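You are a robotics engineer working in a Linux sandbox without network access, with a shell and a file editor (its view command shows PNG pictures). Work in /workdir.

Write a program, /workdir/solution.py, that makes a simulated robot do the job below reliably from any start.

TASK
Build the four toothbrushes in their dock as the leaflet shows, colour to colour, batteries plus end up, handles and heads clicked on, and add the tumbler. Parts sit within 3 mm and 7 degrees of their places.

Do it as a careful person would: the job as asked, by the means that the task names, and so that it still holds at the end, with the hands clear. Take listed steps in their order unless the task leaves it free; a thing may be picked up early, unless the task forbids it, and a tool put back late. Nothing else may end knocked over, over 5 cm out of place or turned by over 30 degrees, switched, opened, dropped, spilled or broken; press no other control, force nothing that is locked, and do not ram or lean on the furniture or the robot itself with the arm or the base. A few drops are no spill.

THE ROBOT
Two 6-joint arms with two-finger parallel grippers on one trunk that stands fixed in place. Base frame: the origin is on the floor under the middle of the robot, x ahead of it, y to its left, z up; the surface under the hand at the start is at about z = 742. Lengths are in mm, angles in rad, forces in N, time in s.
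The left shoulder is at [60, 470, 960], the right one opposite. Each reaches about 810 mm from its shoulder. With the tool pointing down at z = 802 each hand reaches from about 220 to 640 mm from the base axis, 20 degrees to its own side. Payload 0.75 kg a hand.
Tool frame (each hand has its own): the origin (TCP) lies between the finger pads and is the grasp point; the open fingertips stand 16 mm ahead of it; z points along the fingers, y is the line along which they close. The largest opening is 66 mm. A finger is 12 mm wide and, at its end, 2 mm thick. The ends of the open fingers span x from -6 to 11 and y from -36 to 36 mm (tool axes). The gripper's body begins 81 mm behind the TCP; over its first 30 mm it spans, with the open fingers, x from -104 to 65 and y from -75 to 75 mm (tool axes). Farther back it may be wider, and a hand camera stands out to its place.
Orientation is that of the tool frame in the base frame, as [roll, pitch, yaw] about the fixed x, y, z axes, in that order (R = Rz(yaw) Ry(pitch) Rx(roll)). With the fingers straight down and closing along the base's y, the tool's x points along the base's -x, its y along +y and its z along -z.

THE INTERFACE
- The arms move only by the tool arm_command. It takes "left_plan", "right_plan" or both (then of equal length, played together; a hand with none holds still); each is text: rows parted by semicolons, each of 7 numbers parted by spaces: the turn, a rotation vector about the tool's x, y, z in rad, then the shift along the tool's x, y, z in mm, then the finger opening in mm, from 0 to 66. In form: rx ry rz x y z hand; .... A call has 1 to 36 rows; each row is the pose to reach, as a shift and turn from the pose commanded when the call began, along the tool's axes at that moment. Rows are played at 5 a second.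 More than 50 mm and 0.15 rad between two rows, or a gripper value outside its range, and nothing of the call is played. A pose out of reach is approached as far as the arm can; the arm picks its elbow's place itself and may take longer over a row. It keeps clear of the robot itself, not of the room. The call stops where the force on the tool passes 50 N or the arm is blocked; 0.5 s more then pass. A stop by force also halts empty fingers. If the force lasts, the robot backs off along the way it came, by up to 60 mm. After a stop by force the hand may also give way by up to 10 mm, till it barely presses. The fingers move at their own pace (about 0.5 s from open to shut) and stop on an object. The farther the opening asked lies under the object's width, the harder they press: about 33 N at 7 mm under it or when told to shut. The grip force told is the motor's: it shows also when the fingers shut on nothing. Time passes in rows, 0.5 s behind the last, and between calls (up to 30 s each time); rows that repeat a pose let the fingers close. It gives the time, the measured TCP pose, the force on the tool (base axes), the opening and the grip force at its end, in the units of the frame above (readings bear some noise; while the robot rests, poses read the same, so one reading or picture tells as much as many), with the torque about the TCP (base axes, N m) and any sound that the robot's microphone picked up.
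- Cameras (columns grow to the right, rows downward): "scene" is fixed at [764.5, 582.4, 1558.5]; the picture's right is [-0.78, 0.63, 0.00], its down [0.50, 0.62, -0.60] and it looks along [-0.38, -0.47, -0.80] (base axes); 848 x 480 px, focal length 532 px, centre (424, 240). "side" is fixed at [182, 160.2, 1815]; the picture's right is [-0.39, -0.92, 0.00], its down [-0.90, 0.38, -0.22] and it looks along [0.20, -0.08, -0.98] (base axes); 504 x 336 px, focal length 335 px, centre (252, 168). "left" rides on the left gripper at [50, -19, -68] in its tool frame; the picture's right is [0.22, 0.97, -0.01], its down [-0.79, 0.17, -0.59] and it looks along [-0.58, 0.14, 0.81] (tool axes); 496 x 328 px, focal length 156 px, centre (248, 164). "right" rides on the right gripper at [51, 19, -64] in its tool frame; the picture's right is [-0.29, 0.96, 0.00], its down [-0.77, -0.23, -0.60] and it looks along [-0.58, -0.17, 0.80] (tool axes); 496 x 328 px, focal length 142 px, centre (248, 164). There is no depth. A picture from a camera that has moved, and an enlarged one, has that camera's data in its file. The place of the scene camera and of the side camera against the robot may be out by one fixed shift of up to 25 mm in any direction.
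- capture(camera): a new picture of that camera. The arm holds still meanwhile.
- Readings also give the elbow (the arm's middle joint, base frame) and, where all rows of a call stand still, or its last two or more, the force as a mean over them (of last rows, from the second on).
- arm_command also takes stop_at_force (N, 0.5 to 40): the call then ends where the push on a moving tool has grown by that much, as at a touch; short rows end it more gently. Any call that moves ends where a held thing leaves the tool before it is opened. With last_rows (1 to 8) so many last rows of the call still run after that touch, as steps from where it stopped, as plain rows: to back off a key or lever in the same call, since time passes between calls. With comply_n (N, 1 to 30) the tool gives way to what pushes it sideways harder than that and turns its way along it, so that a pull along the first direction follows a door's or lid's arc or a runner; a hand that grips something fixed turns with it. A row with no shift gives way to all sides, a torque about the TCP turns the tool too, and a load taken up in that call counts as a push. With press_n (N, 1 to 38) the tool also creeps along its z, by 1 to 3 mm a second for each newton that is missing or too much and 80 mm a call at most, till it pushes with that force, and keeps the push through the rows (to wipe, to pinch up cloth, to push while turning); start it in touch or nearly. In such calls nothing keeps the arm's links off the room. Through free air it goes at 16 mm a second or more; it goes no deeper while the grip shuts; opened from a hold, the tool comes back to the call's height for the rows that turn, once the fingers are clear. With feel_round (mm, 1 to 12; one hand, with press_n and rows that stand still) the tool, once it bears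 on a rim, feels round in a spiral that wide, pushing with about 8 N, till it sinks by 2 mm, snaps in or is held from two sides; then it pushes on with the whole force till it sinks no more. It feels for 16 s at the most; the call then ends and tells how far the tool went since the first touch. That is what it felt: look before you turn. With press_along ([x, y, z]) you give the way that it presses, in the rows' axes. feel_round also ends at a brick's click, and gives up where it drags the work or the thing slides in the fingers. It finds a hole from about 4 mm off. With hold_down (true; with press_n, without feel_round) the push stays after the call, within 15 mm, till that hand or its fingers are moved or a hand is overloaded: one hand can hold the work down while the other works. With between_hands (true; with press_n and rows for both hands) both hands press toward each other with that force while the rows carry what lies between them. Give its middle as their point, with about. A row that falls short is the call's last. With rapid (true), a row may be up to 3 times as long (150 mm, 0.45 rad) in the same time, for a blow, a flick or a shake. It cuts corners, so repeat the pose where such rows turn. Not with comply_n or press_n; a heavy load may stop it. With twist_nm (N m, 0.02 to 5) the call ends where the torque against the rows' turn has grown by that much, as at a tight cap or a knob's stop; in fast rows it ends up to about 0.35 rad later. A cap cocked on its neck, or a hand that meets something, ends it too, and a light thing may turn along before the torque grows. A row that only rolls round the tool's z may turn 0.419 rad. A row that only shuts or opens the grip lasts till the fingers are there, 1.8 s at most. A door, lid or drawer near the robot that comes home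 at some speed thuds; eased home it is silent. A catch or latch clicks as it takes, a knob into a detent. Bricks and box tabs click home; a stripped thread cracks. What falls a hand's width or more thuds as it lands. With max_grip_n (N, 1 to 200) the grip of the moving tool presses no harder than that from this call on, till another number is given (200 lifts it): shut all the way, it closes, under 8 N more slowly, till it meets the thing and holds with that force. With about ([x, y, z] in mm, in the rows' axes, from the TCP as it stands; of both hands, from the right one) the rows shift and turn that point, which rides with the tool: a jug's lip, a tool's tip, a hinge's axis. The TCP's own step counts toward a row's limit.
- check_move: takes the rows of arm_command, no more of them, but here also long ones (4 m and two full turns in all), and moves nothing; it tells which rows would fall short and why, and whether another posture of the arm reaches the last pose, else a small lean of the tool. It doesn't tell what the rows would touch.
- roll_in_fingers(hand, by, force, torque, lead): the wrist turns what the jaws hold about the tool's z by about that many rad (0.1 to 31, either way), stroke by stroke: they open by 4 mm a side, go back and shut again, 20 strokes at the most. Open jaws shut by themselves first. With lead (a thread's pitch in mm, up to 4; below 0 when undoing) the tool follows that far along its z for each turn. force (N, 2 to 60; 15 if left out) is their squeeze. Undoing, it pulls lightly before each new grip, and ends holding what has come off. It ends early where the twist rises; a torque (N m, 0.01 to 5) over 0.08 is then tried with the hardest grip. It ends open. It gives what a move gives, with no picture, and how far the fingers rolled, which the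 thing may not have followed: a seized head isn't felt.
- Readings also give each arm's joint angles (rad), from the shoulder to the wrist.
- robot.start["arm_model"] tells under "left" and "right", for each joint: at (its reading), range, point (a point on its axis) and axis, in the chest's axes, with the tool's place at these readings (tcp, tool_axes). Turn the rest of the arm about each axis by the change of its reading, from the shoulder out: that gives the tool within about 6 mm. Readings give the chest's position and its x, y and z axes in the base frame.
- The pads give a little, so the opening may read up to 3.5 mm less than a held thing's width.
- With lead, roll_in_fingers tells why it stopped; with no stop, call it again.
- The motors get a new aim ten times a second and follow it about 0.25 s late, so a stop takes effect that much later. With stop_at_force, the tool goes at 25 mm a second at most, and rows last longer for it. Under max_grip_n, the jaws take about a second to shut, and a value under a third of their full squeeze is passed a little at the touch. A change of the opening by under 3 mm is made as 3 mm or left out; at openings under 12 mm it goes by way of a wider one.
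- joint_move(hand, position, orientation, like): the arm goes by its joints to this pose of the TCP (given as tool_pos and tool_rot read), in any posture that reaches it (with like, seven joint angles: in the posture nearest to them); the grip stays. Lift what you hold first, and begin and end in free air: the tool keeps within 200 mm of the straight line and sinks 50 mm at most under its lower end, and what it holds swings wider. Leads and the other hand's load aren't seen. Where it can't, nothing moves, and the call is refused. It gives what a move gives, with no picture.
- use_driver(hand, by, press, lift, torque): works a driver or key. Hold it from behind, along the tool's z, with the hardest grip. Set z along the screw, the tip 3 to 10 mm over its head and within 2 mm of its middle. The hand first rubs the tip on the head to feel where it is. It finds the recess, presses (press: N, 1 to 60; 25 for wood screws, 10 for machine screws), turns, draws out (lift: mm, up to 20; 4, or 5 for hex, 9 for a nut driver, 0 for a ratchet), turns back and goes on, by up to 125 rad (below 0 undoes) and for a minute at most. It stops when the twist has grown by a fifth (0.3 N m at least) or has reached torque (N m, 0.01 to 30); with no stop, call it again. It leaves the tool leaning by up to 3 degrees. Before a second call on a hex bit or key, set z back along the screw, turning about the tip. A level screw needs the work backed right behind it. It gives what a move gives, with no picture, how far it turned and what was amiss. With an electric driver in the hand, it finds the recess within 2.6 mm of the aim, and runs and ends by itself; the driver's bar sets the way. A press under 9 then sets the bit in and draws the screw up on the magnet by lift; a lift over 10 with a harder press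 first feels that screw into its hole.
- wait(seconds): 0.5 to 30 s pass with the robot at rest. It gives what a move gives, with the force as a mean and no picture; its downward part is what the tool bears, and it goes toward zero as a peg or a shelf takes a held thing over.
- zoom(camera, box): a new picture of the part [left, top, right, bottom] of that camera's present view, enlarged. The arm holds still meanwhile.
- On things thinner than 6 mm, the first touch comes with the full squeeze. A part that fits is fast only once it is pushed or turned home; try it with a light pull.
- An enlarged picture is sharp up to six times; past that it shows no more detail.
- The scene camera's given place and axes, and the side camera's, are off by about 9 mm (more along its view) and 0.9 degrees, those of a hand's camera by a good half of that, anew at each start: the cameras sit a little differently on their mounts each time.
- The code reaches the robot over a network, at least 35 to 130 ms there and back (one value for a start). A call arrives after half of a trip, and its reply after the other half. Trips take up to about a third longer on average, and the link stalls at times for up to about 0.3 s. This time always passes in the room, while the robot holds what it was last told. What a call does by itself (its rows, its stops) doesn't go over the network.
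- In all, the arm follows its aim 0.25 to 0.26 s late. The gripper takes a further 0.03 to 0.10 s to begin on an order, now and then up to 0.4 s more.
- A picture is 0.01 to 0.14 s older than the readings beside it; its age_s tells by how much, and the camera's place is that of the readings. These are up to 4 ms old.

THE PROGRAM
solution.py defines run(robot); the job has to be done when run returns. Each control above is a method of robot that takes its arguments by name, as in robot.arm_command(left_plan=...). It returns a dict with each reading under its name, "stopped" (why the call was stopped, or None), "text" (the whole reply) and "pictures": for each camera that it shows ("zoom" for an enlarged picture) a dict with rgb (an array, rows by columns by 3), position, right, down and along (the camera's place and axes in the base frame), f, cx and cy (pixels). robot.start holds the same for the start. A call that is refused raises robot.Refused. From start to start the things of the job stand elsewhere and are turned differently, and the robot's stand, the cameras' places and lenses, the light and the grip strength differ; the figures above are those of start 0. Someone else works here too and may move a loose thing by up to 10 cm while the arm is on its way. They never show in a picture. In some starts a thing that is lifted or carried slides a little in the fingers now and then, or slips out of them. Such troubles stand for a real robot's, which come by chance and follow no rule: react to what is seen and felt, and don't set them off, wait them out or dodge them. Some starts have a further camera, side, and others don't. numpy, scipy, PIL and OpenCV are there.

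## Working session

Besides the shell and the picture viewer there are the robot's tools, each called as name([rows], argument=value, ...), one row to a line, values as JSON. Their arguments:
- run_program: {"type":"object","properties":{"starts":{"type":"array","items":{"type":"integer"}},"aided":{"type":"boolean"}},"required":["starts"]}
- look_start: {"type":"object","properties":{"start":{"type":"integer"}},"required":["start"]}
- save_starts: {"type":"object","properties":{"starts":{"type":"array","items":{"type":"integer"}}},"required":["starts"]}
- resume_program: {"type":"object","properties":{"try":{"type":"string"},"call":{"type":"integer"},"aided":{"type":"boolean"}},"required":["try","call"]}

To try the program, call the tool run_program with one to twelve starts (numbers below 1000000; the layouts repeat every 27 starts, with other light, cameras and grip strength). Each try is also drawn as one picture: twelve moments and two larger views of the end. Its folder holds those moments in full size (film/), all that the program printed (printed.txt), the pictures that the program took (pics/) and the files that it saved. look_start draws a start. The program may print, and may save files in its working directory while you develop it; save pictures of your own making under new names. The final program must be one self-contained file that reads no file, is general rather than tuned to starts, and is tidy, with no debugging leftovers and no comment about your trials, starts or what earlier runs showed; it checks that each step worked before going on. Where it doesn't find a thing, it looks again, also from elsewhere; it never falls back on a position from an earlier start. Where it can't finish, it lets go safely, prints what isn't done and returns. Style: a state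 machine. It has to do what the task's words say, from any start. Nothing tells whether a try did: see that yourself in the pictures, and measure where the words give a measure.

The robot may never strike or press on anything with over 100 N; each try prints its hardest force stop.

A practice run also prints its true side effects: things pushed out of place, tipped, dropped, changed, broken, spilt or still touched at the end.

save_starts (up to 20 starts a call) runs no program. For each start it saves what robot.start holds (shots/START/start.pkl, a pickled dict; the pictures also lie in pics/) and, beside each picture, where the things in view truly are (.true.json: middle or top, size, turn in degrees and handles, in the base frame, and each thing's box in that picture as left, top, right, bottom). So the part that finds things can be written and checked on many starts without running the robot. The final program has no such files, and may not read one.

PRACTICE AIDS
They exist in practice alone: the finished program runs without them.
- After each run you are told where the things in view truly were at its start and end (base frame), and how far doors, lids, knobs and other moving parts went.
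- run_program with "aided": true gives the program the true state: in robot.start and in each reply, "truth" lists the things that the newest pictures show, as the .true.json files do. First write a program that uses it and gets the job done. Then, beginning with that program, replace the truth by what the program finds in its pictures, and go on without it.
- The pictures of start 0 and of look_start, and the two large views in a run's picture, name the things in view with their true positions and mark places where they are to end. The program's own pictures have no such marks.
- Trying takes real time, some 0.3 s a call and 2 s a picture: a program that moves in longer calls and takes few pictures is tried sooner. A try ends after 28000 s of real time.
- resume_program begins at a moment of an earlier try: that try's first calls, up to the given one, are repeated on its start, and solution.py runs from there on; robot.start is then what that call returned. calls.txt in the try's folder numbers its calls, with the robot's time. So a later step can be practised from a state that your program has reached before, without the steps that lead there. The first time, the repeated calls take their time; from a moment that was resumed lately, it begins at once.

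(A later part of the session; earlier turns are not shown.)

```bash
cd /workdir && cat src/c_parts.py src/d_arm.py
```

```text
from b_vision import *  # DEV


# ----------------------------------------------------------------------------
# The shapes of the set, for a dock 300 mm long; its true size is measured
# ----------------------------------------------------------------------------

PROFILES = {
    "socket": [(18.3, 16, 1, OWN, 0), (18.55, 34.6, 0, OWN, 1), (17.8, 35.3, 0, OWN, 1),
               (15.4, 35.3, 0, OWN, 1), (14.2, 33.3, 1, OWN, -1), (14.5, 16, 1, OWN, 0)],
    "ring": [(28.0, 16, 0, WHITE, 0), (28.05, 26, 1, WHITE, 1), (23.6, 26, 1, WHITE, 0),
             (23.7, 16, 0, WHITE, 0)],
    "barrel": [(0, 0, 0, OWN, 0), (13.35, 0, 0, OWN, 0), (13.3, 36.7, 0, OWN, 0),
               (10.45, 36.7, 0, OWN, 0), (10.55, 44.0, 0, OWN, 0), (9.7, 45.0, 0, OWN, 0),
               (8.6, 45.0, 0, OWN, 0), (7.8, 43.9, 1, OWN, -1), (7.8, 8, 0, OWN, -1),
               (0, 8, 0, OWN, 0)],
    "battery": [(0, 0, 0, GREY, 0), (7.15, 0, 1, BLACK, 0), (7.25, 36.5, 1, YELLOW, 0),
                (7.25, 50, 1, GREY, 0), (0, 51, 0, GREY, 0)],
    "handle": [(0, 36, 0, WHITE, -1), (11.65, 36, 0, WHITE, -1), (11.65, 0, 0, WHITE, 0),
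               (13.53, 0, 0, WHITE, 0), (13.5, 35.2, 1, OWN, 0), (12.44, 61.9, 1, WHITE, 0),
               (11.24, 73.3, 0, WHITE, 0), (7.56, 80.7, 0, WHITE, 0), (3.05, 80.7, 0, GREY, 0),
               (3.05, 95.8, 0, GREY, 0), (1.15, 98.0, 0, GREY, 0), (0, 98.0, 0, GREY, 0)],
    "head": [(0, 0, 0, OWN, 0), (6.92, 0, 0, OWN, 0), (7.02, 19.5, 1, WHITE, 0),
             (4.2, 36.2, 0, WHITE, 0), (3.3, 62, 0, WHITE, 0), (0, 62, 0, WHITE, 0)],
    "brush": [(0, -4.5, 0, WHITE, 0), (4.3, -4.3, 0, WHITE, 0), (7, -2, 0, WHITE, 0),
              (7, 3, 0, WHITE, 0), (6.1, 3.2, 0, WHITE, 0), (6.15, 10.9, 0, WHITE, 0),
              (3.9, 10.9, 1, OWN, 0), (0, 10.9, 0, OWN, 0)],
    "tumbler": [(0, 0, 0, TEAL, 0), (21.45, 0, 0, TEAL, 0), (27.87, 78.4, 1, TEAL, 1),
                (25.75, 78.4, 1, TEAL, -1), (19.6, 3, 0, TEAL, -1), (0, 3, 0, TEAL, 0)],
}
PLATE = (299.3, 86.6, 16.0)
BEVEL = 1.5
SEATS = (-114.0, -60.0, -6.0, 48.0, 111.2)  # along the dock: four sockets, then the ring
BRUSH_HEIGHT = 66.7
# Sections of a finger in the tool's frame: z, x from and to, y from and to beyond the opening.
FINGER = [(16.0, -1.15, 8.7, 0.0, 1.62), (-15.0, -12.25, 14.9, 3.08, 15.25),
          (-45.0, -24.0, 26.0, 3.0, 23.0), (-62.0, -24.0, 27.0, 3.0, 23.0)]
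PAD_MIDDLE = 3.0  # the fingers' middle line, along the tool's x


def part_model(kind, colour, scale):
    """A part stands on z = 0; the bristles of a head point along -y."""
    model = [(Lathe(PROFILES[kind], scale), np.eye(4), colour)]
    if kind == "head":
        model.append((Lathe(PROFILES["brush"], scale),
                      pose(axis_rot(0, np.pi / 2), [0, 0, BRUSH_HEIGHT * scale]), colour))
    return model


def dock_model(colours, scale):
    """The dock stands on z = 0; its x points to the ring and its -y to the front."""
    model = [(Lathe(PROFILES["socket" if i < 4 else "ring"], scale),
              pose(p=[x * scale, 0, 0]), colours[i] if i < 4 else WHITE)
             for i, x in enumerate(SEATS)]
    corners = [(x * (PLATE[0] / 2 - inset), y * (PLATE[1] / 2 - inset), z)
               for x in (-1, 1) for y in (-1, 1)
               for inset, z in ((0, 0), (0, PLATE[2] - BEVEL), (BEVEL, PLATE[2]))]
    return model + [(Convex(np.array(corners) * scale, GREY, 10.0), np.eye(4), GREY)]


def finger_corners(opening, sign, sections=FINGER):
    return np.array([(x, sign * (opening / 2 + y), z) for z, back, front, inner, outer in sections
                     for x in (back, front) for y in (inner, outer)])


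def fingertips_model(opening):
    return [(Convex(finger_corners(opening, sign, FINGER[:2]), BLACK, -5.0), np.eye(4), BLACK)
            for sign in (-1, 1)]


# Per kind: the height of its most telling patch of colour, how it lies (height of that point
# and tilt in degrees) and spheres along its axis (height, radius) that stand for its bulk.
MARK = {"barrel": 24.0, "battery": 20.0, "handle": 49.0, "head": 10.0, "tumbler": 42.0}
LYING = {"barrel": (13.4, 90), "battery": (7.2, 90), "handle": (12.6, 92.5), "head": (7.0, 90),
         "tumbler": (24.6, 85.3)}
BULK = {"barrel": [(12, 14), (26, 15), (36, 13.5)],
        "battery": [(8, 8), (20, 8), (32, 8), (45, 9)],
        "handle": [(10, 15), (24, 14.5), (40, 14), (56, 13.5), (70, 12.5), (87, 5), (95, 4.5)],
        "head": [(6, 8.5), (17, 8), (29, 6.5), (40, 5), (49, 5), (58, 5), (66, 11.5)],
        "tumbler": [(20, 25), (40, 26.5), (62, 31)]}
RACK_TOP = 12.5
# Per kind, in the leaflet's order: the height of its foot in the dock, and how deep it goes in.
HOMES = {"barrel": (16.7, 18.8), "battery": (24.7, 37.0), "handle": (53.8, 8.0),
         "head": (134.8, 17.0), "tumbler": (16.0, 10.0)}
HOSTS = {"battery": "barrel", "handle": "barrel", "head": "handle"}
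CLICKING = {"handle": 1.5, "head": 6.5}  # how far above their places they rest before the click


class Part:
    """One part of the set and what is known of it."""

    def __init__(self, kind, colour, scale, seat):
        self.kind, self.colour, self.scale, self.seat = kind, colour, scale, seat
        self.model = part_model(kind, colour, scale)
        self.mark = np.array([0, 0, MARK[kind] * scale])
        self.bulk = np.array([(0, 0, z, r) for z, r in BULK[kind]]) * scale
        self.home = pose(p=np.array([SEATS[seat], 0, HOMES[kind][0]]) * scale)
        self.depth = HOMES[kind][1] * scale
        self.T = None  # its pose, while that is known and it is not in a hand
        self.last_seen = None
        self.in_dock = self.clicked = self.done = False
        self.setbacks = 0
        self.failed_turns = []  # how the tool was turned in grips that did not work

    def __str__(self):
        return f"{COLOUR_NAMES[self.colour]} {self.kind}" if self.colour <= BLUE else self.kind

    def spheres(self, T):
        return np.c_[apply(T, self.bulk[:, :3]), self.bulk[:, 3]]

    def middle(self):
        return apply(self.T, self.bulk[:, :3].mean(0))

    def away_from(self, spot):
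        return np.inf if self.last_seen is None else np.linalg.norm(self.last_seen - spot)

    def sits(self, offset):
        """Whether the part is home, given its pose as seen from its place."""
        shift, turn = offset[:3, 3], log_rot(offset[:3, :3])
        heard = self.clicked or self.kind not in CLICKING
        return (np.hypot(*shift[:2]) < 3 and shift[2] < (2.2 if heard else 0.8 if self.setbacks > 1 else -np.inf)
                and np.linalg.norm(turn if self.kind == "head" else offset[:2, 2]) < math.radians(5))

    def resting(self, lying, heading, floor, roll=0.0):
        """Its pose on a floor of that height, with the mark above the origin."""
        if not lying:
            return pose(axis_rot(2, heading), [0, 0, floor])
        height, tilt = LYING[self.kind]
        R = axis_rot(2, heading) @ axis_rot(1, math.radians(tilt)) @ axis_rot(2, roll)
        return pose(R, UP * (floor + height * self.scale) - R @ self.mark)


class Dock:
    def __init__(self, colours, scale, T):
        self.colours, self.scale, self.T = colours, scale, T
        self.model = dock_model(colours, scale)

    def parts(self):
        """The parts that belong in it, in the order of building."""
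        own = {"battery": BLACK, "tumbler": TEAL}
        return [Part(kind, own.get(kind) or self.colours[seat], self.scale, seat)
                for kind in HOMES for seat in ((4,) if kind == "tumbler" else (3, 2, 1, 0))]

    def corners(self):
        return apply(self.T, box_corners((-150, -44, 0), (150, 44, 25)) * self.scale)


def box_corners(low, high):
    return np.array([(x, y, z) for x in (low[0], high[0]) for y in (low[1], high[1])
                     for z in (low[2], high[2])], float)


def box_distance(points, low, high):
    """Signed distance of points from a box."""
    out = np.maximum(np.asarray(low) - points, points - np.asarray(high))
    return np.sqrt((np.maximum(out, 0) ** 2).sum(-1)) + np.minimum(out.max(-1), 0)
from c_parts import *  # DEV


# ----------------------------------------------------------------------------
# One arm: its true geometry, its soft joints and its camera
# ----------------------------------------------------------------------------

# A joint comes to rest off its aim by its sag (rad per N m of gravity), and short of that by
# its friction (rad, and rad per N m). What this leaves out is learnt from move to move.
SAG = np.array([0.0, 2.3, 2.5, 10.0, 8.0, 8.0]) * 1e-3
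FRICTION = np.array([2.8, 3.5, 4.5, 4.0, 3.8, 3.5]) * 1e-3
LOAD_FRICTION = np.array([0.0, 1.4, 1.3, 4.0, 2.0, 15.0]) * 1e-3
STIFFNESS = np.array([150.0, 270.0, 280.0, 80.0, 95.0, 38.0])  # N m per rad
HARDEST_PUSH = 36.0  # N
EMPTY = 2.5  # fingers that are shut closer than this hold nothing


class Setback(Exception):
    """A step did not go as planned."""


class Arm:
    def __init__(self, robot, side):
        self.robot, self.side = robot, side
        self.kin = Kinematics(robot.start["arm_model"][side], robot.start["chest position"])
        self.set_errors(np.zeros(18))
        self.clicks = 0
        self.read(robot.start)
        self.aim, self.in_step = self.q.copy(), False
        self.moves = 0  # since the commanded pose was last made known; each adds a little error
        self.opening = 66.0
        self.learnt = np.zeros((2, 6))
        self.held, self.grip = None, None  # the part in the fingers and its pose in the tool
        self.lens = robot.start["pictures"][side]
        self.balance = white_balance(self.lens)
        self.mount = self.find_mount(inverse(read_pose(robot.start, side)) @ camera_pose(self.lens))

    def find_mount(self, told):
        """Where the camera really sits, from how it sees the fingertips."""
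        fits = [Fit([View(self.lens, told)], fingertips_model(self.gap), pose(p=told[:3, 2] * d),
                    spread((4, 4, 8), 0.35, told[:3, :3], told[:3, 3]), search=8) for d in (-8, 0, 8)]
        return inverse(max(fits, key=lambda fit: fit.share).T) @ told

    def set_errors(self, errors):
        self.offsets, self.base, self.tip = errors[:6], twist(errors[6:12]), twist(errors[12:])

    def tool_at(self, q):
        """The true pose of the tool at these joint readings."""
        return self.base @ self.kin.forward(q + self.offsets) @ self.tip

    def joints_for(self, T):
        return self.kin.solve(inverse(self.base) @ T @ inverse(self.tip)) - self.offsets

    @property
    def tool(self):
        return self.tool_at(self.q)

    def read(self, reply):
        """Take in a reply; the joint readings are sharpened by the reading of the tool's pose."""
        q, T = np.array(reply[self.side + "_joint angles"])[JOINTS], read_pose(reply, self.side)
        F, noise = self.kin.forward(q), np.array([0.15, 0.15, 0.15, 1e-3, 1e-3, 1e-3])
        J = self.kin.jacobian(q) / noise[:, None]
        miss = np.r_[T[:3, 3] - F[:3, 3], log_rot(T[:3, :3] @ F[:3, :3].T)] / noise
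        self.q = q + np.linalg.solve(J.T @ J + np.eye(6) / 8e-4 ** 2, J.T @ miss)
        self.gap = float(reply[self.side + "_finger_gap"])
        self.force = np.array(reply[self.side + "_ft_force"])

    def call(self, control, **arguments):
        """One call to the robot; the clicks that it heard are counted."""
        try:
            reply = getattr(self.robot, control)(**arguments)
        except self.robot.Refused as refusal:
            raise Setback(f"{control} was refused: {refusal}") from refusal
        self.clicks += len(re.findall(r"heard.*(?:snap|click)", reply["text"]))
        return reply

    def gravity(self, q):
        """The torque of the arm's own weight on each joint, in N m."""
        T, axes, points = self.kin.frames(q)
        links = ((0.8, 0.33 * points[1] + 0.67 * points[2], 2),
                 (0.85, 0.37 * points[2] + 0.63 * points[3], 3), (0.75, apply(T, [-20, 0, -110]), 6))
        return sum((np.cross(centre - points, -9.81e-3 * mass * UP) * axes).sum(1) * (np.arange(6) < n)
                   for mass, centre, n in links)

    def lag(self, q, way):
        """Reading less aim, for joints that have come there in the given directions."""
        load = self.gravity(q)
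        return (SAG * load - way * (FRICTION + LOAD_FRICTION * np.abs(load))
                + self.learnt[(way > 0) * 1, range(6)])

    def neutral(self):
        """The aim at which the joints would rest where they are, pushing on nothing."""
        return self.q - SAG * self.gravity(self.q) - self.learnt.mean(0)

    def give(self, q):
        """How far the aims must lie beyond a posture for each newton of a push straight down."""
        T, axes, points = self.kin.frames(q + self.offsets)
        lever = (T @ (PAD_MIDDLE, 0, 8, 1))[..., None, :3] - points
        return -1e-3 * np.cross(axes, lever)[..., 2] / STIFFNESS

    def play(self, aims, **options):
        """Send joint aims as rows; steps too long for one row are divided."""
        self.get_in_step()
        rows = [self.aim]
        for aim in aims:
            distance, angle = gap_between(self.kin.forward(rows[-1]), self.kin.forward(aim))
            rows += list(np.linspace(rows[-1], aim, int(max(distance / 47, angle / 0.142)) + 2)[1:])
        for first in range(1, len(rows), 36):
            chunk = np.array(rows[first:first + 36])
            steps = twist_between(self.kin.forward(self.aim), self.kin.forward(chunk))
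            plan = "; ".join("%.6f %.6f %.6f %.3f %.3f %.3f %.1f" % (*s[3:], *s[:3], self.opening)
                             for s in steps)
            reply = self.call("arm_command", **{self.side + "_plan": plan}, **options)
            self.read(reply)
            self.aim, self.moves = chunk[-1], self.moves + 1
            if reply["stopped"] or "out of reach" in reply["text"]:
                self.aim, self.in_step = self.neutral(), False
                raise Setback(f"the {self.side} arm stopped: {reply['stopped'] or 'out of reach'}")

    def get_in_step(self):
        """Rows count from the commanded pose; this makes that pose known, where the robot allows."""
        if not self.in_step:
            T = self.kin.forward(self.aim)
            with suppress(Setback):
                reply = self.call("joint_move", hand=self.side, position=T[:3, 3].tolist(),
                                  orientation=Rotation.from_matrix(T[:3, :3]).as_euler("xyz").tolist(),
                                  like=np.insert(self.aim, 2, 0).tolist())
                self.read(reply)
                self.in_step, self.moves = not reply["stopped"], 0

    def follow(self, path, free=True):
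        """Bring the joints along a path. In free air, learn how far they lag."""
        start, last, aim, aims = self.q, self.q, self.aim, []
        way = np.zeros(6)
        if np.abs(path[-1] - start).max() > 0.3:
            self.learnt *= 0.7
        for q in path:
            moving = np.abs(q - last) > 7e-4
            way, last = np.where(moving, np.sign(q - last), way), np.where(moving, q, last)
            aim = np.where(way != 0, q - self.lag(q, way), aim)
            aims.append(aim)
        self.play(aims + [aim])
        distance, angle = gap_between(self.tool, self.tool_at(path[-1]))
        if free and (distance > 15 or angle > 0.06):
            self.aim, self.in_step = self.neutral(), False
            raise Setback(f"the {self.side} arm did not get where it was sent")
        if free:
            miss = np.clip(self.q - path[-1], -0.008, 0.008)
            rows = (way > 0) * 1, range(6)
            self.learnt[rows] = np.clip(self.learnt[rows] + 0.25 * miss * (way != 0), -0.015, 0.015)

    def glide(self, T, pace=8.0, free=True):
        """Move the tool along a straight line, slowing down toward its end."""
        start = self.tool
        distance, angle = gap_between(start, T)
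        count = int(max(distance / pace, angle / 0.05)) + (2 if distance > 3 else 1)
        shares = np.sin(np.pi / 2 * np.arange(1, count + 1) / count)
        path = self.joints_for(np.array([between(start, T, share) for share in shares]))
        if self.kin.slack(path).min() < 0 or np.abs(np.diff(np.vstack([self.q, path]), axis=0)).max() > 0.6:
            raise Setback(f"the {self.side} arm cannot reach there")
        self.follow(path, free)

    def set_fingers(self, opening, force=200):
        self.opening = float(np.clip(opening, 0, 66))
        self.play([self.aim] * 2, max_grip_n=force)

    def look(self, points=None, margin=10.0):
        """A view from the hand, enlarged to the given points and so many mm around them."""
        tool = self.tool
        whole = View(self.lens, tool @ self.mount)
        size = np.array(whole.free.shape[::-1])
        share = 1.0
        if points is not None:
            pixels = whole.project(points)
            pad = (margin * whole.f / np.maximum(whole.depth(points), 20.0))[:, None]
            low, high = np.clip((pixels - pad).min(0), 0, size), np.clip((pixels + pad).max(0), 0, size)
            share = max(((high - low) / size).max(), 1 / 6)
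        if share > 0.92:
            picture = self.call("capture", camera=self.side)["pictures"][self.side]
        else:
            corner = np.clip((low + high - share * size) / 2, 0, size * (1 - share))
            box = np.r_[corner, corner + share * size].round().astype(int).tolist()
            picture = self.call("zoom", camera=self.side, box=box)["pictures"]["zoom"]
        view = View(picture, whole.T, self.balance)
        for sign in (-1, 1):
            for first in (0, 1):
                view.hide(apply(tool, finger_corners(self.gap, sign, FINGER[first:2 + 2 * first])),
                          1.5 + view.f / 120)
        return view
```

```bash
cd /workdir && cat src/e_room.py
```

```text
from d_arm import *  # DEV


# ----------------------------------------------------------------------------
# What stands where, and how a hand gets about without touching it
# ----------------------------------------------------------------------------

# The hand behind the fingers, as boxes in the tool's frame: rail, wrist, camera and motor.
HAND = [((-20, -76, -108), (20, 76, -80)), ((-40, -42, -200), (40, 42, -100)),
        ((40, -33, -100), (68, 33, -62)), ((-112, -24, -137), (-20, 24, -90))]
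HAND_POINTS = np.array([(x, y, z) for low, high in HAND for x in np.linspace(low[0], high[0], 3)
                        for y in np.linspace(low[1], high[1], 3) for z in (low[2], high[2])])
PARKED = np.array([0.0, -0.3, 1.7, 0.0, 1.7, 0.0])
FAR = 3000.0
PLATFORM = (-FAR, -FAR, -FAR), (178.0, FAR, 840.0)  # what the robot's arms stand on
# Walls may stand close by: the hands stay within these bounds, or near where a part was seen.
FENCE, LEEWAY = ((-140.0, -595.0), (715.0, 640.0)), 200.0
CELL = 8.0
CELLS = np.stack(np.meshgrid(np.arange(160, 801, CELL), np.arange(-680, 681, CELL), indexing="ij"), -1)
CLUTTER = 33.0  # the height allowed for holders and racks on the table
TABLE_SPREAD = np.array([0.08, 0.16, 0.5])  # of the table's colour features within one view


def hand_distance(points, opening):
    """Distance of points, given in the tool's frame, from the hand."""
    sections = np.array(FINGER[::-1])
    back, front, inner, outer = (np.interp(points[..., 2], sections[:, 0], sections[:, k])
                                 for k in range(1, 5))
    folded = np.stack([points[..., 0], np.abs(points[..., 1]) - opening / 2, points[..., 2]], -1)
    distance = box_distance(folded, np.stack([back, inner, np.full_like(back, -81)], -1),
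                            np.stack([front, outer, np.full_like(back, FINGER[0][0])], -1))
    for box in HAND:
        distance = np.minimum(distance, box_distance(points, *box))
    return distance


def awkwardness(arm, q):
    """A cost for postures near the joints' limits, at full stretch or with a straight wrist."""
    stretch = q[..., 2] + arm.offsets[2] - arm.kin.crank
    slack = arm.kin.slack(q)
    cost = (3 * np.maximum(0.35 - slack, 0) + 3 * np.maximum(0.65 - q[..., 4], 0)
            + 3 * np.maximum(0.6 - stretch, 0) + 0.1 * q[..., 3] ** 2 + 0.02 * q[..., 5] ** 2)
    fine = (slack > 0.06) & (stretch > 0.22) & (q[..., 4] > 0.25) & (q[..., 4] < 2.0)
    return np.where(fine, cost, np.inf)


def raised(T, by):
    """A tool pose moved up, but not along the line on which the fingers close."""
    return shifted(T, by * unit(UP - T[..., :3, 1] * T[..., 2:3, 1]))


def off_platform(arm, q, opening):
    """How far the robot, by its own reckoning, is from its platform in each posture."""
    tool, _, joints = arm.kin.frames(q)
    points = apply(tool, np.vstack([HAND_POINTS] + [finger_corners(opening, s) for s in (-1, 1)]))
    return np.minimum(box_distance(points, *PLATFORM).min(1), box_distance(joints[:, 3], *PLATFORM) - 50)


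def paced(arm, corners, step=42.0, turn=0.125):
    """Joint angles row by row through the given postures, with a gentle start and end."""
    dense = np.vstack([np.linspace(a, b, 20) for a, b in zip(corners, corners[1:])])
    T = arm.kin.forward(dense)
    moves = twist_between(T[:-1], T[1:])
    rows = np.max([np.linalg.norm(moves[:, :3], axis=1) / step,
                   np.linalg.norm(moves[:, 3:], axis=1) / turn,
                   np.abs(np.diff(dense, axis=0)).max(1) / (1.6 * turn)], 0)
    along = np.r_[0, np.cumsum(rows + 1e-9)]
    marks = [0.0]
    while marks[-1] < along[-1]:
        marks.append(marks[-1] + min(1.0, 0.3 + 0.8 * marks[-1], 0.04 + 0.5 * (along[-1] - marks[-1])))
    return np.array([np.interp(marks[1:], along, joint) for joint in dense.T]).T


def commonest(samples, spread):
    """The middle of the densest cluster of samples."""
    near = (np.abs(samples[::len(samples) // 150, None] - samples) < spread).all(-1)
    return np.median(samples[near[near.sum(1).argmax()]], axis=0)


class Room:
    """The table and the things on it."""

    def __init__(self, arms):
        self.arms = arms
        self.working = arms[0]
        self.table = 742.0
        self.dock = None
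        self.parts = []
        self.leaflet = None  # its pose (x along it, z up its face) and its low and high corner
        self.finds = [(400.0, 0.0)]  # where parts were seen
        self.uneven = [(FAR, FAR)]  # where a part rested higher than the table
        self.searching = True  # while parts may stand anywhere, the hands keep high
        self.bare = np.zeros(CELLS.shape[:2], bool)
        self.clutter = np.zeros(CELLS.shape[:2], bool)
        self.to_clutter = np.full(CELLS.shape[:2], FAR)
        self.random = np.random.default_rng(0)

    def missing(self):
        return [part for part in self.parts if part.T is None and all(arm.held is not part for arm in self.arms)]

    def others(self, *but):
        """The solids of everything known, but for some things."""
        things = [self.dock] + [part for part in self.parts if part.T is not None]
        solids = [solid for thing in things if thing not in but for solid in placed(thing.model, thing.T)]
        return solids + [solid for arm in self.arms if arm.held and arm.held not in but
                         for solid in placed(arm.held.model, arm.tool @ arm.grip)]

    def assembly(self, *but):
        """The dock with the parts in it as one model, and the solids of all else."""
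        inside = [part for part in self.parts if part.in_dock and part.T is not None and part not in but]
        model = [solid for part in inside for solid in placed(part.model, inverse(self.dock.T) @ part.T)]
        return self.dock.model + model, self.others(self.dock, *inside)

    def move_dock(self, T):
        """The dock stands there now, with all that is in it."""
        T = pose(axis_rot(2, heading_of(T)), [*T[:2, 3], self.table])
        for part in self.parts:
            if part.in_dock and part.T is not None:
                part.T = T @ inverse(self.dock.T) @ part.T
        self.dock.T = T

    def behind_leaflet(self, eye, points, depth=12.0):
        """Whether the leaflet hides each of these points."""
        if not self.leaflet:
            return np.zeros(np.shape(points)[:-1], bool)
        line = apply(inverse(self.leaflet[0]), np.linspace(eye + 0 * points, points, 12))
        return box_distance(line, *self.leaflet[1:]).min(0) < -depth

    def to_things(self, spots, *but):
        """The distance, seen from above, from spots on the table to the nearest known thing."""
        spheres, half = self.spheres(but), np.array(PLATE) * self.dock.scale / 2
        to_spheres = np.linalg.norm(spots[:, None, :2] - spheres[:, :2], axis=2) - spheres[:, 3]
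        return np.minimum(to_spheres.min(1), box_distance(apply(inverse(self.dock.T), spots), -half, half))

    def overlap(self, part, T):
        """How deep a part at that pose would reach into the dock or another part."""
        own, spheres, half = part.spheres(T), self.spheres([part]), np.array(PLATE) * (0.5, 0.5, 1) * self.dock.scale
        to_spheres = (np.linalg.norm(own[:, None, :3] - spheres[:, :3], axis=2) - spheres[:, 3]).min(1)
        to_plate = box_distance(apply(inverse(self.dock.T), own[:, :3]), -half, half)
        return (own[:, 3] - np.minimum(to_spheres + 2, to_plate)).max()

    def map_table(self, view):
        """Note where a wide view shows bare table, and where something unknown stands on it."""
        spots = np.dstack([CELLS, np.full(CELLS.shape[:2], self.table)])
        seen = (unit(view.eye - spots)[..., 2] > 0.5) & (spots[..., 0] > PLATFORM[1][0] + 15)
        seen &= ~self.behind_leaflet(view.eye, spots, 0.0)
        plain, clear, usual = [], [], None
        for points in (spots, spots + 20 * UP):
            pixels = view.project(points)
            shown = seen & view.shows(pixels)
            shown[shown] = np.isinf(cast(view.eye, unit(points[shown] - view.eye), self.others())[0])
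            if shown.sum() < 600:
                return
            features = np.dstack(colour_features(view.colours(pixels)))
            usual = commonest(features[shown], TABLE_SPREAD) if usual is None else usual
            plain.append(shown & (np.abs(features - usual) < TABLE_SPREAD).all(-1))
            clear.append(shown)
        self.bare = np.where(clear[0], plain[0], self.bare)
        self.clutter = (self.clutter | clear[0] & clear[1]) & ~plain[0] & ~plain[1]
        self.clutter[self.clutter] = self.to_things(spots[self.clutter]) > 6
        solid = ndimage.binary_opening(self.clutter, np.ones((2, 2)))
        self.to_clutter = CELL * ndimage.distance_transform_edt(~solid) if solid.any() else self.to_clutter

    def boxes(self, arm):
        boxes = [(np.eye(4), *PLATFORM)]
        if self.searching:
            boxes.append((np.eye(4), (-FAR, -FAR, -FAR), (FAR, FAR, self.table + 90)))
        for other in self.arms:
            boxes.append((pose(p=other.kin.shoulder), (-FAR, -80, -FAR), (70, 80, 40)))
            if other is not arm:
                boxes.append((other.tool_at(PARKED), (-115, -80, -240), (70, 80, 20)))
        if self.leaflet:
            boxes.append(self.leaflet)
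        elif self.searching:
            boxes.append((pose(axis_rot(1, 0.38), [520, 0, self.table]), (0, -FAR, 0), (FAR, FAR, 320)))
        if self.dock:
            half = np.array(PLATE) * (0.5, 0.5, 1) * self.dock.scale
            boxes.append((self.dock.T, -half, half))
        return boxes

    def spheres(self, but):
        spheres = [np.zeros((0, 4))]
        spheres += [part.spheres(part.T) for part in self.parts if part.T is not None and part not in but]
        if self.dock and self.dock not in but:
            sockets = np.array([(x, 0, 20) for x in SEATS[:4]]) * self.dock.scale
            spheres.append(np.c_[apply(self.dock.T, sockets), np.full(4, 22 * self.dock.scale)])
        if self.leaflet:
            T, low, high = self.leaflet
            rim = [(x, 0, z) for x in (low[0], high[0]) for z in np.linspace(0, high[2], 12)]
            rim += [(x, 0, high[2]) for x in np.linspace(low[0], high[0], 16)]
            spheres.append(np.c_[apply(T, rim), np.full(len(rim), 4.0)])
        return np.vstack(spheres)

    def clearance(self, arm, q, opening, but=(), working=False):
        """For each posture the least distance between the arm and anything else.

        At work, its load is left out and the fingertips may come close to the table.
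        """
        tool, _, joints = arm.kin.frames(q + arm.offsets)
        tool = arm.base @ tool @ arm.tip
        forearm = apply(arm.base, joints[:, 3:4] + np.array([[0.0], [0.2], [0.4]]) * (
            joints[:, 2:3] - joints[:, 3:4]))
        load = arm.held.spheres(arm.grip) if arm.held and not working else np.zeros((0, 4))
        balls = np.concatenate([forearm, apply(tool, load[:, :3])], 1)
        radii = np.r_[[40.0] * 3, load[:, 3]]
        fingers = np.vstack([finger_corners(opening, sign) for sign in (-1, 1)])
        points = np.concatenate([balls, apply(tool, np.vstack([HAND_POINTS, fingers]))], 1)
        sizes = np.r_[radii, np.zeros(len(HAND_POINTS) + len(fingers))]
        height = points[..., 2] - self.table - sizes
        aside = ndimage.map_coordinates(self.to_clutter, ((points[..., :2] - CELLS[0, 0]) / CELL).T,
                                        order=1, mode="nearest").T - CELL / 2 - sizes
        to_clutter = np.maximum(aside, height - CLUTTER)
        if working:
            height[:, -len(fingers):] *= 5
            to_clutter[:, -len(fingers):] = np.maximum(to_clutter[:, -len(fingers):], 1.1)
        to_fence = np.maximum(-box_distance(points[..., :2], *FENCE),
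                              LEEWAY - KDTree(self.finds).query(points[..., :2])[0]) - sizes
        least = np.minimum(np.min([height, to_clutter, to_fence], (0, 2)), off_platform(arm, q, opening) + 4)
        for T, low, high in self.boxes(arm):
            least = np.minimum(least, (box_distance(apply(inverse(T), points), low, high) - sizes).min(1))
        spheres = self.spheres(but)
        spheres = spheres[box_distance(spheres[:, :3], points.min((0, 1)), points.max((0, 1))) < 80]
        if len(spheres):
            to_hand = hand_distance(apply(inverse(tool), spheres[:, :3]), opening)
            to_balls = np.linalg.norm(balls[:, :, None] - spheres[:, :3], axis=-1) - radii[:, None]
            least = np.minimum(least, (np.minimum(to_hand, to_balls.min(1)) - spheres[:, 3]).min(1))
        return least

    def travel(self, arm, goal):
        """Take an arm to a posture, over whatever is in the way."""
        best, best_margin = None, -np.inf
        for attempt in range(120):
            corners = np.array([arm.q, goal])
            if attempt:
                vias = corners + min(attempt / 25, 1.0) * self.random.uniform(
                    (-0.1, -0.8, -0.3, -0.2, -0.3, -0.2), (0.1, 0.0, 0.6, 0.2, 0.5, 0.2), (2, 6))
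                vias = np.clip(vias, arm.kin.low + 0.06, arm.kin.high - 0.06)
                vias[:, 2] = np.maximum(vias[:, 2], corners[:, 2].min())
                vias[:, 4] = np.clip(vias[:, 4], 0.3, 1.95)
                corners = np.array([arm.q, *vias, goal])
            path = np.vstack([arm.q, paced(arm, corners, 20.0)])
            free = self.clearance(arm, path, arm.gap)
            way = np.r_[0, np.cumsum(np.abs(np.diff(path, axis=0)) @ (500, 500, 350, 150, 200, 80))]
            needed = np.minimum(np.minimum(free[0] + 0.06 * way, free[-1] + 0.06 * (way[-1] - way)), 28)
            margin = (free - needed).min()
            if margin > best_margin:
                best, best_margin = corners, margin
                touches = free.min() < min(free[0] - 1, free[-1] - 1, 8)
            if best_margin > -3 and not touches:
                break
        if touches:
            raise Setback(f"the {arm.side} arm finds no free way")
        arm.in_step &= arm.moves < 8
        arm.follow(paced(arm, best))

    def back_off(self, arm):
        """Lift a hand until it is clear of everything."""
        for _ in range(4):
            if self.clearance(arm, arm.q[None], arm.gap)[0] < 15:
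                arm.glide(raised(arm.tool, 25), free=False)

    def park(self, arm):
        if np.abs(arm.q - PARKED).max() > 0.1:
            self.travel(arm, PARKED)

    def engage(self, arm):
        """Only one arm works at a time."""
        for other in self.arms:
            if other is not arm:
                self.park(other)
        self.working = arm

    def viewpoints(self, arm, target, distance, elevation, bearing=(-np.pi, np.pi), but=()):
        """Postures that show a point past the fingertips, each with a cost.

        Distance, elevation (degrees) and bearing of the line of sight are given as ranges.
        """
        distance, elevation, bearing, roll = (
            self.random.uniform(*span, 900)
            for span in (distance, np.radians(elevation), bearing, (-np.pi, np.pi)))
        R = axis_rot(2, bearing) @ axis_rot(1, np.pi / 2 + elevation) @ axis_rot(2, roll)
        sight = R[:, :, 2]
        cameras = pose(R @ axis_rot(0, -0.5), target - distance[:, None] * sight)
        q = arm.joints_for(cameras @ inverse(arm.mount))
        cost = awkwardness(arm, q)
        spheres = self.spheres(but)
        if len(spheres):
            offset = target - spheres[:, :3]
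            before = np.maximum(sight @ offset.T, 0)
            aside = np.sqrt(np.maximum((offset ** 2).sum(1) - before ** 2, 0)) - spheres[:, 3]
            cost += np.clip((20 - aside) / 8, 0, 3).max(1, where=before > 5, initial=0)
        usable = np.flatnonzero(np.isfinite(cost))[:250]
        if len(usable):
            usable = usable[self.clearance(arm, q[usable], arm.gap) > 22]
        return q[usable], cost[usable]

    def view_from(self, arm, target, *ranges, **options):
        """Go to the nearest good viewpoint; tells whether there was one."""
        self.engage(arm)
        q, cost = self.viewpoints(arm, np.asarray(target, float), *ranges, **options)
        if len(q):
            self.travel(arm, q[np.argmin(cost + 0.4 * np.linalg.norm(q - arm.q, axis=1))])
        return len(q) > 0

    def views_around(self, arm, target, distance, elevation, but):
        """Go to up to three viewpoints on different sides of a point, one after the other."""
        bearing = (-np.pi, np.pi)
        for _ in range(3):
            if (self.view_from(arm, target, distance, elevation, bearing, but)
                    or self.view_from(arm, target, (distance[0], 360), (25, 75), but=but)):
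                yield
                sight = target - apply(arm.tool, arm.mount[:3, 3])
                bearing = math.atan2(sight[1], sight[0]) + np.array([0.8, 2 * np.pi - 0.8])

    def nearest_arm(self, point):
        return min(self.arms, key=lambda arm: np.linalg.norm(arm.kin.shoulder - point))
```

```bash
cd /workdir && cat src/f_find.py
```

```text
from e_room import *  # DEV


# ----------------------------------------------------------------------------
# Finding things: the dock, the arms' errors, the leaflet and the loose parts
# ----------------------------------------------------------------------------

TILE = 160.0  # the table is searched in squares of this size
SURE = 0.66
WOOD = 0.52  # wood looks at most this orange
TURNS = np.arange(8) * np.pi / 4


def patches(view, distance, materials):
    """Patches of colour in a view as (strength, material, pixel), the strongest first."""
    size = max(3.5 * view.f / distance, 1.0)
    tints = np.array([cv2.GaussianBlur(affinity(view.rgb, m), (0, 0), size / 3) for m in range(YELLOW + 1)])
    found = []
    for material in materials:
        if material == BLACK:
            amount = -0.5 * colour_features(view.rgb)[2] - 0.5 * tints[:YELLOW].max(0)
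        else:
            amount = np.maximum(tints[material], 0) * (tints[material] >= tints[:YELLOW].max(0))
        amount = np.where(view.free > 0, amount, np.median(amount[view.free > 0]))
        width = size * (3 if material == TEAL else 1)
        around = cv2.blur(amount, (int(20 * width) | 1,) * 2)
        smooth = cv2.GaussianBlur(amount, (0, 0), width)
        peaks = smooth == ndimage.maximum_filter(smooth, int(6 * width) | 1)
        peaks &= smooth > around + {ORANGE: 0.13, BLACK: 0.2}.get(material, 0.05)
        if material == ORANGE:
            peaks &= amount > WOOD
        for v, u in np.argwhere(peaks & (view.free > 0)):
            first = np.maximum((v - int(8 * width), u - int(8 * width)), 0)
            window = smooth[first[0]:v + int(8 * width), first[1]:u + int(8 * width)]
            regions = ndimage.label(window > 0.7 * smooth[v, u] + 0.3 * around[v, u])[0]
            middle = first + np.argwhere(regions == regions[v - first[0], u - first[1]]).mean(0)
            found.append((float(smooth[v, u] - around[v, u]), material, middle[::-1]))
    return sorted(found, key=lambda patch: -patch[0])


def spot_dock(view, table):
    """The dock, from four patches of different colours in an even row; None if there is none."""
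    found = patches(view, (view.eye[2] - table) * 1.1, range(4))
    if len(found) < 4:
        return None
    colours = np.array([material for _, material, _ in found])
    points = view.at_height([pixel for _, _, pixel in found], table + 28)
    rows = []
    for i, j in np.argwhere(colours[:, None] < colours):
        length = np.linalg.norm(points[j] - points[i])
        if 120 < length < 205 and max(points[i, 0], points[j, 0]) < 720:
            inner = [c for c in range(4) if c not in colours[[i, j]]]
            for order in (inner, inner[::-1]):
                miss = max(np.linalg.norm(points[colours == c] - points[i] - (points[j] - points[i]) * k / 3,
                                          axis=1).min(initial=FAR) for k, c in zip((1, 2), order))
                rows.append((miss, i, j, (colours[i], *order, colours[j])))
    best, best_share = None, 0.62
    for miss, i, j, order in sorted(row for row in rows if row[0] < 30)[:6]:
        for first, last, way in ((i, j, 1), (j, i, -1)):
            along = unit(points[last] - points[first])
            middle = (points[first] + points[last]) / 2 + 32 * along - 28 * UP
            dock = Dock(order[::way], 0.97, pose(axis_rot(2, math.atan2(along[1], along[0])), middle))
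            for _ in range(2):
                fit = Fit([view], dock.model, dock.T, spread(0.1 * view.depth(middle), 5), search=20)
                dock.T = fit.T
            if fit.share > best_share and fit.count > 60:
                ratio = (view.eye[2] - table) / (view.eye[2] - fit.T[2, 3])
                best, best_share = Dock(dock.colours, dock.scale * ratio, pose(
                    axis_rot(2, heading_of(fit.T)), view.eye + ratio * (fit.T[:3, 3] - view.eye))), fit.share
    return best


class Calibration:
    """Works out both arms' errors, the dock's pose and its size from views of the dock."""

    ARM_SPREAD = np.array([0.03] * 3 + [0.06] * 3 + [8, 8, 8, 0.008, 0.008, 0.001] + [1] * 3 + [0.007] * 3)
    SPREAD = np.r_[ARM_SPREAD, ARM_SPREAD, 60, 60, 30, 0.3, 0.2]

    def __init__(self, room):
        self.room, self.first = room, room.dock
        self.sightings = {arm: [] for arm in room.arms}
        self.x = np.zeros(len(self.SPREAD))

    def sight(self, arm):
        """Look at the dock from where the hand is; tells whether it was seen well."""
        dock, rough = self.room.dock, len(self.sightings[arm]) < 3
        view = arm.look(dock.corners(), 45 if rough else 15)
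        eye = apply(inverse(dock.T), view.eye)
        fit = Fit([view], dock.model, dock.T, spread(20, 5, about=eye), search=50 if rough else 20)
        for _ in range(2):
            fit = Fit([view], dock.model, fit.T, spread(20, 5, about=eye))
        if fit.share < 0.66 or fit.count < 120:
            return False
        noise = 4 * np.linalg.inv(fit.information) + np.linalg.inv(spread(0.4, 0.1, about=eye))
        self.sightings[arm].append((arm.q, inverse(view.T) @ fit.T, dock.scale,
                                    np.linalg.cholesky(np.linalg.inv(noise)).T))
        self.x = least_squares(self.misses, self.x, loss="soft_l1", f_scale=2.0, max_nfev=8).x
        self.room.dock = Dock(dock.colours, *self.assume(self.x))
        self.room.table = self.room.dock.T[2, 3]
        return True

    def assume(self, x):
        values = x * self.SPREAD
        for arm, errors in zip(self.room.arms, values[:36].reshape(2, 18)):
            arm.set_errors(errors)
        return (self.first.scale * math.exp(values[40]),
                shifted(self.first.T, values[36:39]) @ pose(axis_rot(2, values[39])))

    def misses(self, x):
        scale, T = self.assume(x)
        misses = [x]
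        for arm, sightings in self.sightings.items():
            if sightings:
                q, seen, assumed, weight = (np.array(column) for column in zip(*sightings))
                seen[:, :3, 3] *= scale / assumed[:, None]
                miss = twist_between(seen, inverse(arm.tool_at(q) @ arm.mount) @ T)
                misses.append((weight @ miss[..., None]).ravel())
        return np.concatenate(misses)

    def measure(self, arm, wanted=9):
        """View the dock from postures that differ as much as they can."""
        room = self.room
        room.engage(arm)
        tried = [arm.q]
        while len(self.sightings[arm]) < wanted and len(tried) <= 2 * wanted:
            q, cost = room.viewpoints(arm, room.dock.T[:3, 3], (190, 330), (42, 90), but=[room.dock])
            if not len(q):
                break
            apart = np.linalg.norm((q[:, None] - tried) * (2, 3, 2, 1, 1.5, 0.5), axis=2).min(1)
            tried.append(q[np.argmax(apart - 0.5 * cost - 0.3 * np.linalg.norm(q - arm.q, axis=1))])
            room.travel(arm, tried[-1])
            self.sight(arm)
        return len(self.sightings[arm]) >= wanted - 3


def stereo_points(first, second):
    """Points in space, from corners that can be followed from one view into another."""
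    a, b = (np.clip(view.rgb.mean(2) * 110 / view.rgb.mean(), 0, 255).astype(np.uint8)
            for view in (first, second))
    corners = cv2.goodFeaturesToTrack(a, 700, 0.02, 5, mask=cv2.erode(first.free, np.ones((13, 13))))
    if corners is None:
        return np.zeros((0, 3))
    corners = corners[:, 0]
    u = first.rays(corners)
    guess = second.project(first.eye + 420 * u).astype(np.float32)
    moved, followed, error = cv2.calcOpticalFlowPyrLK(a, b, corners, guess, winSize=(13, 13), maxLevel=2,
                                                      flags=cv2.OPTFLOW_USE_INITIAL_FLOW)
    v, baseline = second.rays(moved), second.eye - first.eye
    normal = np.cross(u, v)
    distance = (np.cross(baseline, v) * normal).sum(1) / np.maximum((normal ** 2).sum(1), 1e-12)
    good = (followed[:, 0] > 0) & (error[:, 0] < 12) & second.shows(moved) & (distance > 100)
    return (first.eye + distance[:, None] * u)[good & (np.abs(unit(normal) @ baseline) < 2.5)]


def fit_leaflet(points, table, random):
    """The leaflet as a box behind the leaning plane that most of the points lie in."""
    points = points[(points[:, 2] > table + 15) & (points[:, 2] < table + 330) & (points[:, 0] < 1100)]
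    if len(points) < 40:
        return None
    trios = points[random.integers(len(points), size=(600, 3))]
    normals = unit(np.cross(trios[:, 1] - trios[:, 0], trios[:, 2] - trios[:, 0]))
    within = np.abs(normals @ points.T - (normals * trios[:, 0]).sum(1)[:, None]) < 7
    within &= ((np.abs(normals[:, 2]) > 0.2) & (np.abs(normals[:, 2]) < 0.85))[:, None]
    face = points[within[within.sum(1).argmax()]]
    face = face[(np.linalg.norm(face[:, None] - face, axis=2) < 45).sum(1) > 5]
    if len(face) < 40:
        return None
    middle = face.mean(0)
    behind = np.linalg.svd(face - middle, full_matrices=False)[2][2]
    behind *= -np.sign(behind[2])
    along = unit(np.cross(behind, UP))
    upward = np.cross(along, behind)
    T = pose(np.c_[along, behind, upward], middle - upward * (middle[2] - table) / upward[2])
    local = apply(inverse(T), face)
    return T, (local[:, 0].min() - 22, -4, -100), (local[:, 0].max() + 22, 200, local[:, 2].max() + 25)


def find_leaflet(room):
    points = [np.zeros((0, 3))]
    for arm in sorted(room.arms, key=lambda arm: -np.abs(arm.q - PARKED).max()):
        target = np.array([720, 0.3 * arm.kin.shoulder[1] + 50, room.table + 110])
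        if room.view_from(arm, target, (380, 450), (25, 40), (-0.4, 0.4)):
            region = target + box_corners((0, -330, -130), (0, 330, 190))
            first = arm.look(region)
            arm.glide(shifted(arm.tool, (0, 0.1 * arm.kin.shoulder[1], 0)), 12.0)
            points.append(stereo_points(first, arm.look(region)))
    room.leaflet = fit_leaflet(np.vstack(points), room.table, room.random)


def likeness(fit, model, others):
    """The least share of any of a fitted model's materials that looks as it should."""
    view = fit.edges[0].view
    outline = view.project(apply(fit.T, fit.edges[0].points))
    pixels = np.stack(np.meshgrid(*np.linspace(outline.min(0), outline.max(0), 26).T), -1).reshape(-1, 2)
    pixels = pixels[view.shows(pixels)]
    if not len(pixels):
        return 0.0
    _, material, shade, index = cast(view.eye, view.rays(pixels), placed(model, fit.T) + others)
    rgb = view.colours(pixels[None])[0]
    a, b, light = colour_features(rgb)
    light -= np.median(colour_features(view.rgb[::4, ::4][view.free[::4, ::4] > 0])[2])
    tints = np.array([affinity(rgb, m) for m in range(YELLOW + 1)])
    right = {m: (tints[m] > 0.14) & (tints[m] > 0.75 * tints.max(0)) for m in range(YELLOW + 1)}
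    right[ORANGE] &= tints[ORANGE] > WOOD
    right[WHITE] = (np.hypot(a, b) < 0.25) & (light > -0.6)
    right[BLACK] = (np.hypot(a, b) < 0.15 - 0.5 * light) & (light < -0.4)
    own = (index >= 0) & (index < len(model)) & ((shade >= 0) | (material == TEAL))
    shares = [right[m][own & (material == m)].mean() for m in right if (own & (material == m)).sum() >= 8]
    return float(min(shares, default=0.0))


def resting_prior(part, T, shift, turn):
    """A loose part may be anywhere near, but it keeps its height and its tilt."""
    tilt = 0.7 if T[2, 2] > 0.9 else 20 if part.kind == "head" else 1.5
    return spread((shift, shift, 2.0), (tilt, tilt, turn), T[:3, :3].T, part.mark)


def certainty(room, fit, part, least):
    """How surely a fit has found a loose part, from 0 to 1; it should rest on at least so many edges."""
    if fit.count < least / 2 or room.overlap(part, fit.T) > 8:
        return 0.0
    return fit.share * min(1.0, likeness(fit, part.model, room.others(part)) / 0.55, fit.count / least)


def recognise(room, view, pixel, part, lying, floor):
    """How surely a patch in a view is this part, and the pose that it would have."""
    guesses = []
    for heading in np.linspace(0, 2 * np.pi, 36 if lying else 12 if part.kind == "head" else 1, False):
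        for roll in (0, 1.57, 3.14, 4.71) if lying and part.kind == "head" else (0,):
            T = part.resting(lying, heading, room.table + floor * part.scale, roll)
            guesses.append(shifted(T, view.at_height(pixel, apply(T, part.mark)[2]) * (1, 1, 0)))

    def promise(T):
        edges = Edges(view, part.model, T, spacing=5.0)
        return edges.best_shift(T, 6 * edges.pixels_per_mm)[1] if len(edges.points) > 10 else 0.0

    others = room.others(part)
    fits = [Fit([view], part.model, T, resting_prior(part, T, 12, 20), others, 8 + part.bulk[0, 3] / 2)
            for T in sorted(guesses, key=promise)[-3:]]
    return max(((certainty(room, fit, part, 22), fit.T) for fit in fits), key=lambda result: result[0])


def look_closely(room, arm, part, T, prior=None, known=False):
    """Fit a part in an enlarged view: how surely it is there (None if hidden), and its pose.

    Of a part whose pose is known well, a piece of its outline will do.
    """
    middles = part.spheres(T)[:, :3]
    view, others = arm.look(middles, part.bulk[:, 3].max() + 16), room.others(part)
    shown = view.shows(view.project(middles)) & (
        cast(view.eye, unit(middles - view.eye), others)[0] > np.linalg.norm(middles - view.eye, axis=1) - 30)
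    if (shown.mean() < (0.25 if known else 0.7) or (part.kind == "head" and not shown[-1])
            or len(Edges(view, part.model, T, others).points) < 30):
        trace("  hidden", part, shown * 1)  # DEV
        return None, T
    guesses = [T @ pose(axis_rot(2, turn)) for turn in (TURNS if part.kind == "head" else (0.0,))]
    fits = [Fit([view], part.model, G, resting_prior(part, G, 6, 20) if prior is None else prior, others, 12)
            for G in guesses]
    fit = max(fits, key=lambda fit: fit.share + 0.08 * (known and fit is fits[0]))
    trace("  close", part, fit.share, fit.count, certainty(room, fit, part, 55), fit.T[:3, 3] - T[:3, 3], np.degrees(heading_of(fit.T)))  # DEV
    return fit.share if known else certainty(room, fit, part, 55), fit.T


def see_dock(room, arm, *but):
    """The dock's pose as seen from where the hand is; None if it is not near where it was."""
    model, others = room.assembly(*but)
    view = arm.look(np.vstack([room.dock.corners(), room.dock.corners() + 60 * UP]), 15)
    fit = Fit([view], model, room.dock.T, spread((6, 6, 1.5), (0.3, 0.3, 3)), others, 15)
    trace("  see dock", fit.share, fit.count, twist_between(room.dock.T, fit.T) * [1, 1, 1, 57, 57, 57])  # DEV
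    if fit.share < 0.55 or fit.count < 40:
        return None
    room.move_dock(fit.T)
    return fit.T


def find_dock_again(room, arm):
    """Look for the dock, with what is in it, within a hand's width of where it was."""
    for _ in room.views_around(arm, room.dock.T[:3, 3], (260, 340), (45, 70), [room.dock]):
        if see_dock(room, arm) is not None:
            return
        model, others = room.assembly()
        view = arm.look(room.dock.corners(), 110)
        guesses = [room.dock.T @ pose(axis_rot(2, turn), (x, y, 0))
                   for x in (-70, 0, 70) for y in (-70, 0, 70) for turn in (-0.4, -0.2, 0, 0.2, 0.4)]
        prior = spread((40, 40, 1.5), (0.3, 0.3, 10))
        fits = [Fit([view], model, T, prior, others, 45) for T in guesses]
        fit = Fit([view], model, max(fits, key=lambda fit: fit.count).T, prior, others, 15)
        if fit.share > 0.6 and fit.count > 80:
            room.move_dock(fit.T)
            return
    raise Setback("the dock is not to be found")


def offset_from_home(room, arm, part):
    """The pose of a part as seen from its place in the dock; None if it does not show there."""
    seen = see_dock(room, arm, part)
    if seen is None:
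        return None
    guess = seen @ part.home @ pose(axis_rot(2, heading_of(inverse(room.dock.T) @ part.T)))
    sure, T = look_closely(room, arm, part, guess, spread((1.2, 1.2, 5), (1.5, 1.5, 20)), known=True)
    if (sure or 0.0) < 0.6:
        return None
    part.T = room.dock.T @ inverse(seen) @ T
    trace("  offset", part, twist_between(seen @ part.home, T) * [1, 1, 1, 57, 57, 57], part.clicked, true_offset(room, part))  # DEV
    return inverse(seen @ part.home) @ T


def attitudes(part, fallen):
    """The ways in which a part may rest: whether it lies, and the height of what it rests on."""
    usual = part.kind == "handle", RACK_TOP if part.kind == "head" else 0.0
    return sorted({usual, (False, 0.0), (True, 0.0), (True, 14.5)}) if fallen else [usual]


def explained(room, view, spot, colour):
    """Whether a patch of colour lies off the table or belongs to a known thing."""
    if spot[0] < PLATFORM[1][0] or room.behind_leaflet(view.eye, spot):
        return True
    fan = spot + 7 * np.array([(0, 0), (1, 0), (-1, 0), (0, 1), (0, -1)]) @ view.T[:3, :2].T
    material = cast(view.eye, unit(fan - view.eye), room.others())[1]
    return (material == colour).any() or (colour == BLACK and material[0] not in (GREY, UNKNOWN))


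def scan(room, arm, centre, fallen):
    """Look for the missing parts around a point of the table; returns spots that need a better view."""
    view = arm.look(centre + box_corners((-TILE, -TILE, 0), (TILE, TILE, 100)) * 0.55)
    colours = sorted({part.colour for part in room.missing()})
    doubtful = []
    for _, colour, pixel in patches(view, np.linalg.norm(centre - view.eye), colours):
        spot = view.at_height(pixel, room.table + 20)
        wanted = {part.kind: part for part in sorted(room.missing(), key=lambda part: -part.away_from(spot))
                  if part.colour == colour}
        if not wanted or np.abs(spot - centre).max() > 0.8 * TILE or explained(room, view, spot, colour):
            continue
        results = [(*recognise(room, view, pixel, part, *attitude), part)
                   for part in wanted.values() for attitude in attitudes(part, fallen)]
        trace("scan", colour, spot.round(), [(p.kind, round(c, 2)) for c, _, p in results])  # DEV
        results = [(*look_closely(room, arm, part, T), part)
                   for sure, T, part in sorted(results, key=lambda result: -result[0])[:3] if sure > 0.4]
        sure, T, part = max(results, key=lambda result: result[0] or 0.0, default=(0.0, None, None))
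        if (sure or 0.0) > SURE:
            part.T = T
            part.last_seen = part.middle()
            room.finds.append(part.last_seen[:2])
            if T[2, 2] > 0.9 and T[2, 3] > room.table + 6:
                room.uneven.append(T[:2, 3])
        elif any(sure is None or sure > 0.45 for sure, _, _ in results):
            doubtful.append(spot - 20 * UP)
    return doubtful


def check_neighbours(room, arm, part):
    """Bring what is known of the parts and the table around a part up to date."""
    for other in room.parts:
        if other is not part and other.T is not None and not other.in_dock:
            spot = other.middle()
            if np.linalg.norm(spot - part.middle()) < 110:
                sure, T = look_closely(room, arm, other, other.T, known=True)
                if sure is not None and sure < 0.35:
                    other.T = None
                    scan(room, arm, np.r_[spot[:2], room.table], True)
                elif sure is not None and sure > 0.8:
                    other.T = T
    room.map_table(arm.look())


def survey(room, near, wanted=None):
    """Go over the table piece by piece, from several sides, for one part or for all."""
    tiles = np.array([(x, y, room.table) for x in 265 + TILE * np.arange(4) for y in TILE * np.arange(-3.5, 4)])
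    tiles = np.vstack([np.r_[near[:2], room.table], tiles])
    if room.leaflet:
        tiles = tiles[box_distance(apply(inverse(room.leaflet[0]), tiles), *room.leaflet[1:]) > -45]
    area = tiles[:, None] + [(x, y, 20) for x in TILE * np.linspace(-0.45, 0.45, 4)
                             for y in TILE * np.linspace(-0.45, 0.45, 4)]
    looks, bearings = np.zeros(len(tiles)), np.zeros(len(tiles))
    checked = [np.full(3, FAR)]

    def unfinished():
        return wanted.T is None if wanted else room.missing()

    room.searching = True
    while looks.min() < 3 and unfinished():
        distance = np.linalg.norm(tiles[:, :2] - near[:2], axis=1)
        k = np.argmin(np.where(looks < 3, distance + looks * (250 if wanted else FAR), np.inf))
        arm, least = room.nearest_arm(tiles[k]), looks[k]
        aside = 0.9 * (least > 0)
        looks[k] += 1
        if not room.view_from(arm, tiles[k], (220, 340), (36, 52) if least else (45, 62),
                              (bearings[k] + aside, bearings[k] + 2 * np.pi - aside)):
            continue
        wide = arm.look()
        sight = tiles - wide.eye
        good = ((wide.shows(wide.project(area)).mean(1) > 0.9) & (np.linalg.norm(sight, axis=1) < 440)
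                & (np.abs(unit(sight)[:, 2] + 0.76) < 0.19) & (looks <= least))
        looks += good
        doubtful = []
        for j in [k, *np.flatnonzero(good)]:
            bearings[j] = math.atan2(sight[j, 1], sight[j, 0])
            if unfinished():
                doubtful += scan(room, arm, tiles[j], bool(wanted) or least > 1)
        room.map_table(wide)
        for spot in doubtful:
            if unfinished() and np.linalg.norm(checked - spot, axis=1).min() > 40 and room.to_things(spot[None]) > 0:
                checked.append(spot)
                if room.view_from(arm, spot, (190, 300), (45, 62)):
                    scan(room, arm, spot, bool(wanted) or least > 1)
        if not wanted:
            lacking = {part.kind for part in room.missing()}
            fellows = [part.T[:3, 3] for part in room.parts if part.kind in lacking and part.T is not None]
            near = np.mean(fellows, 0) if fellows and looks.min() > 0 else tiles[k]
    room.searching = False
```

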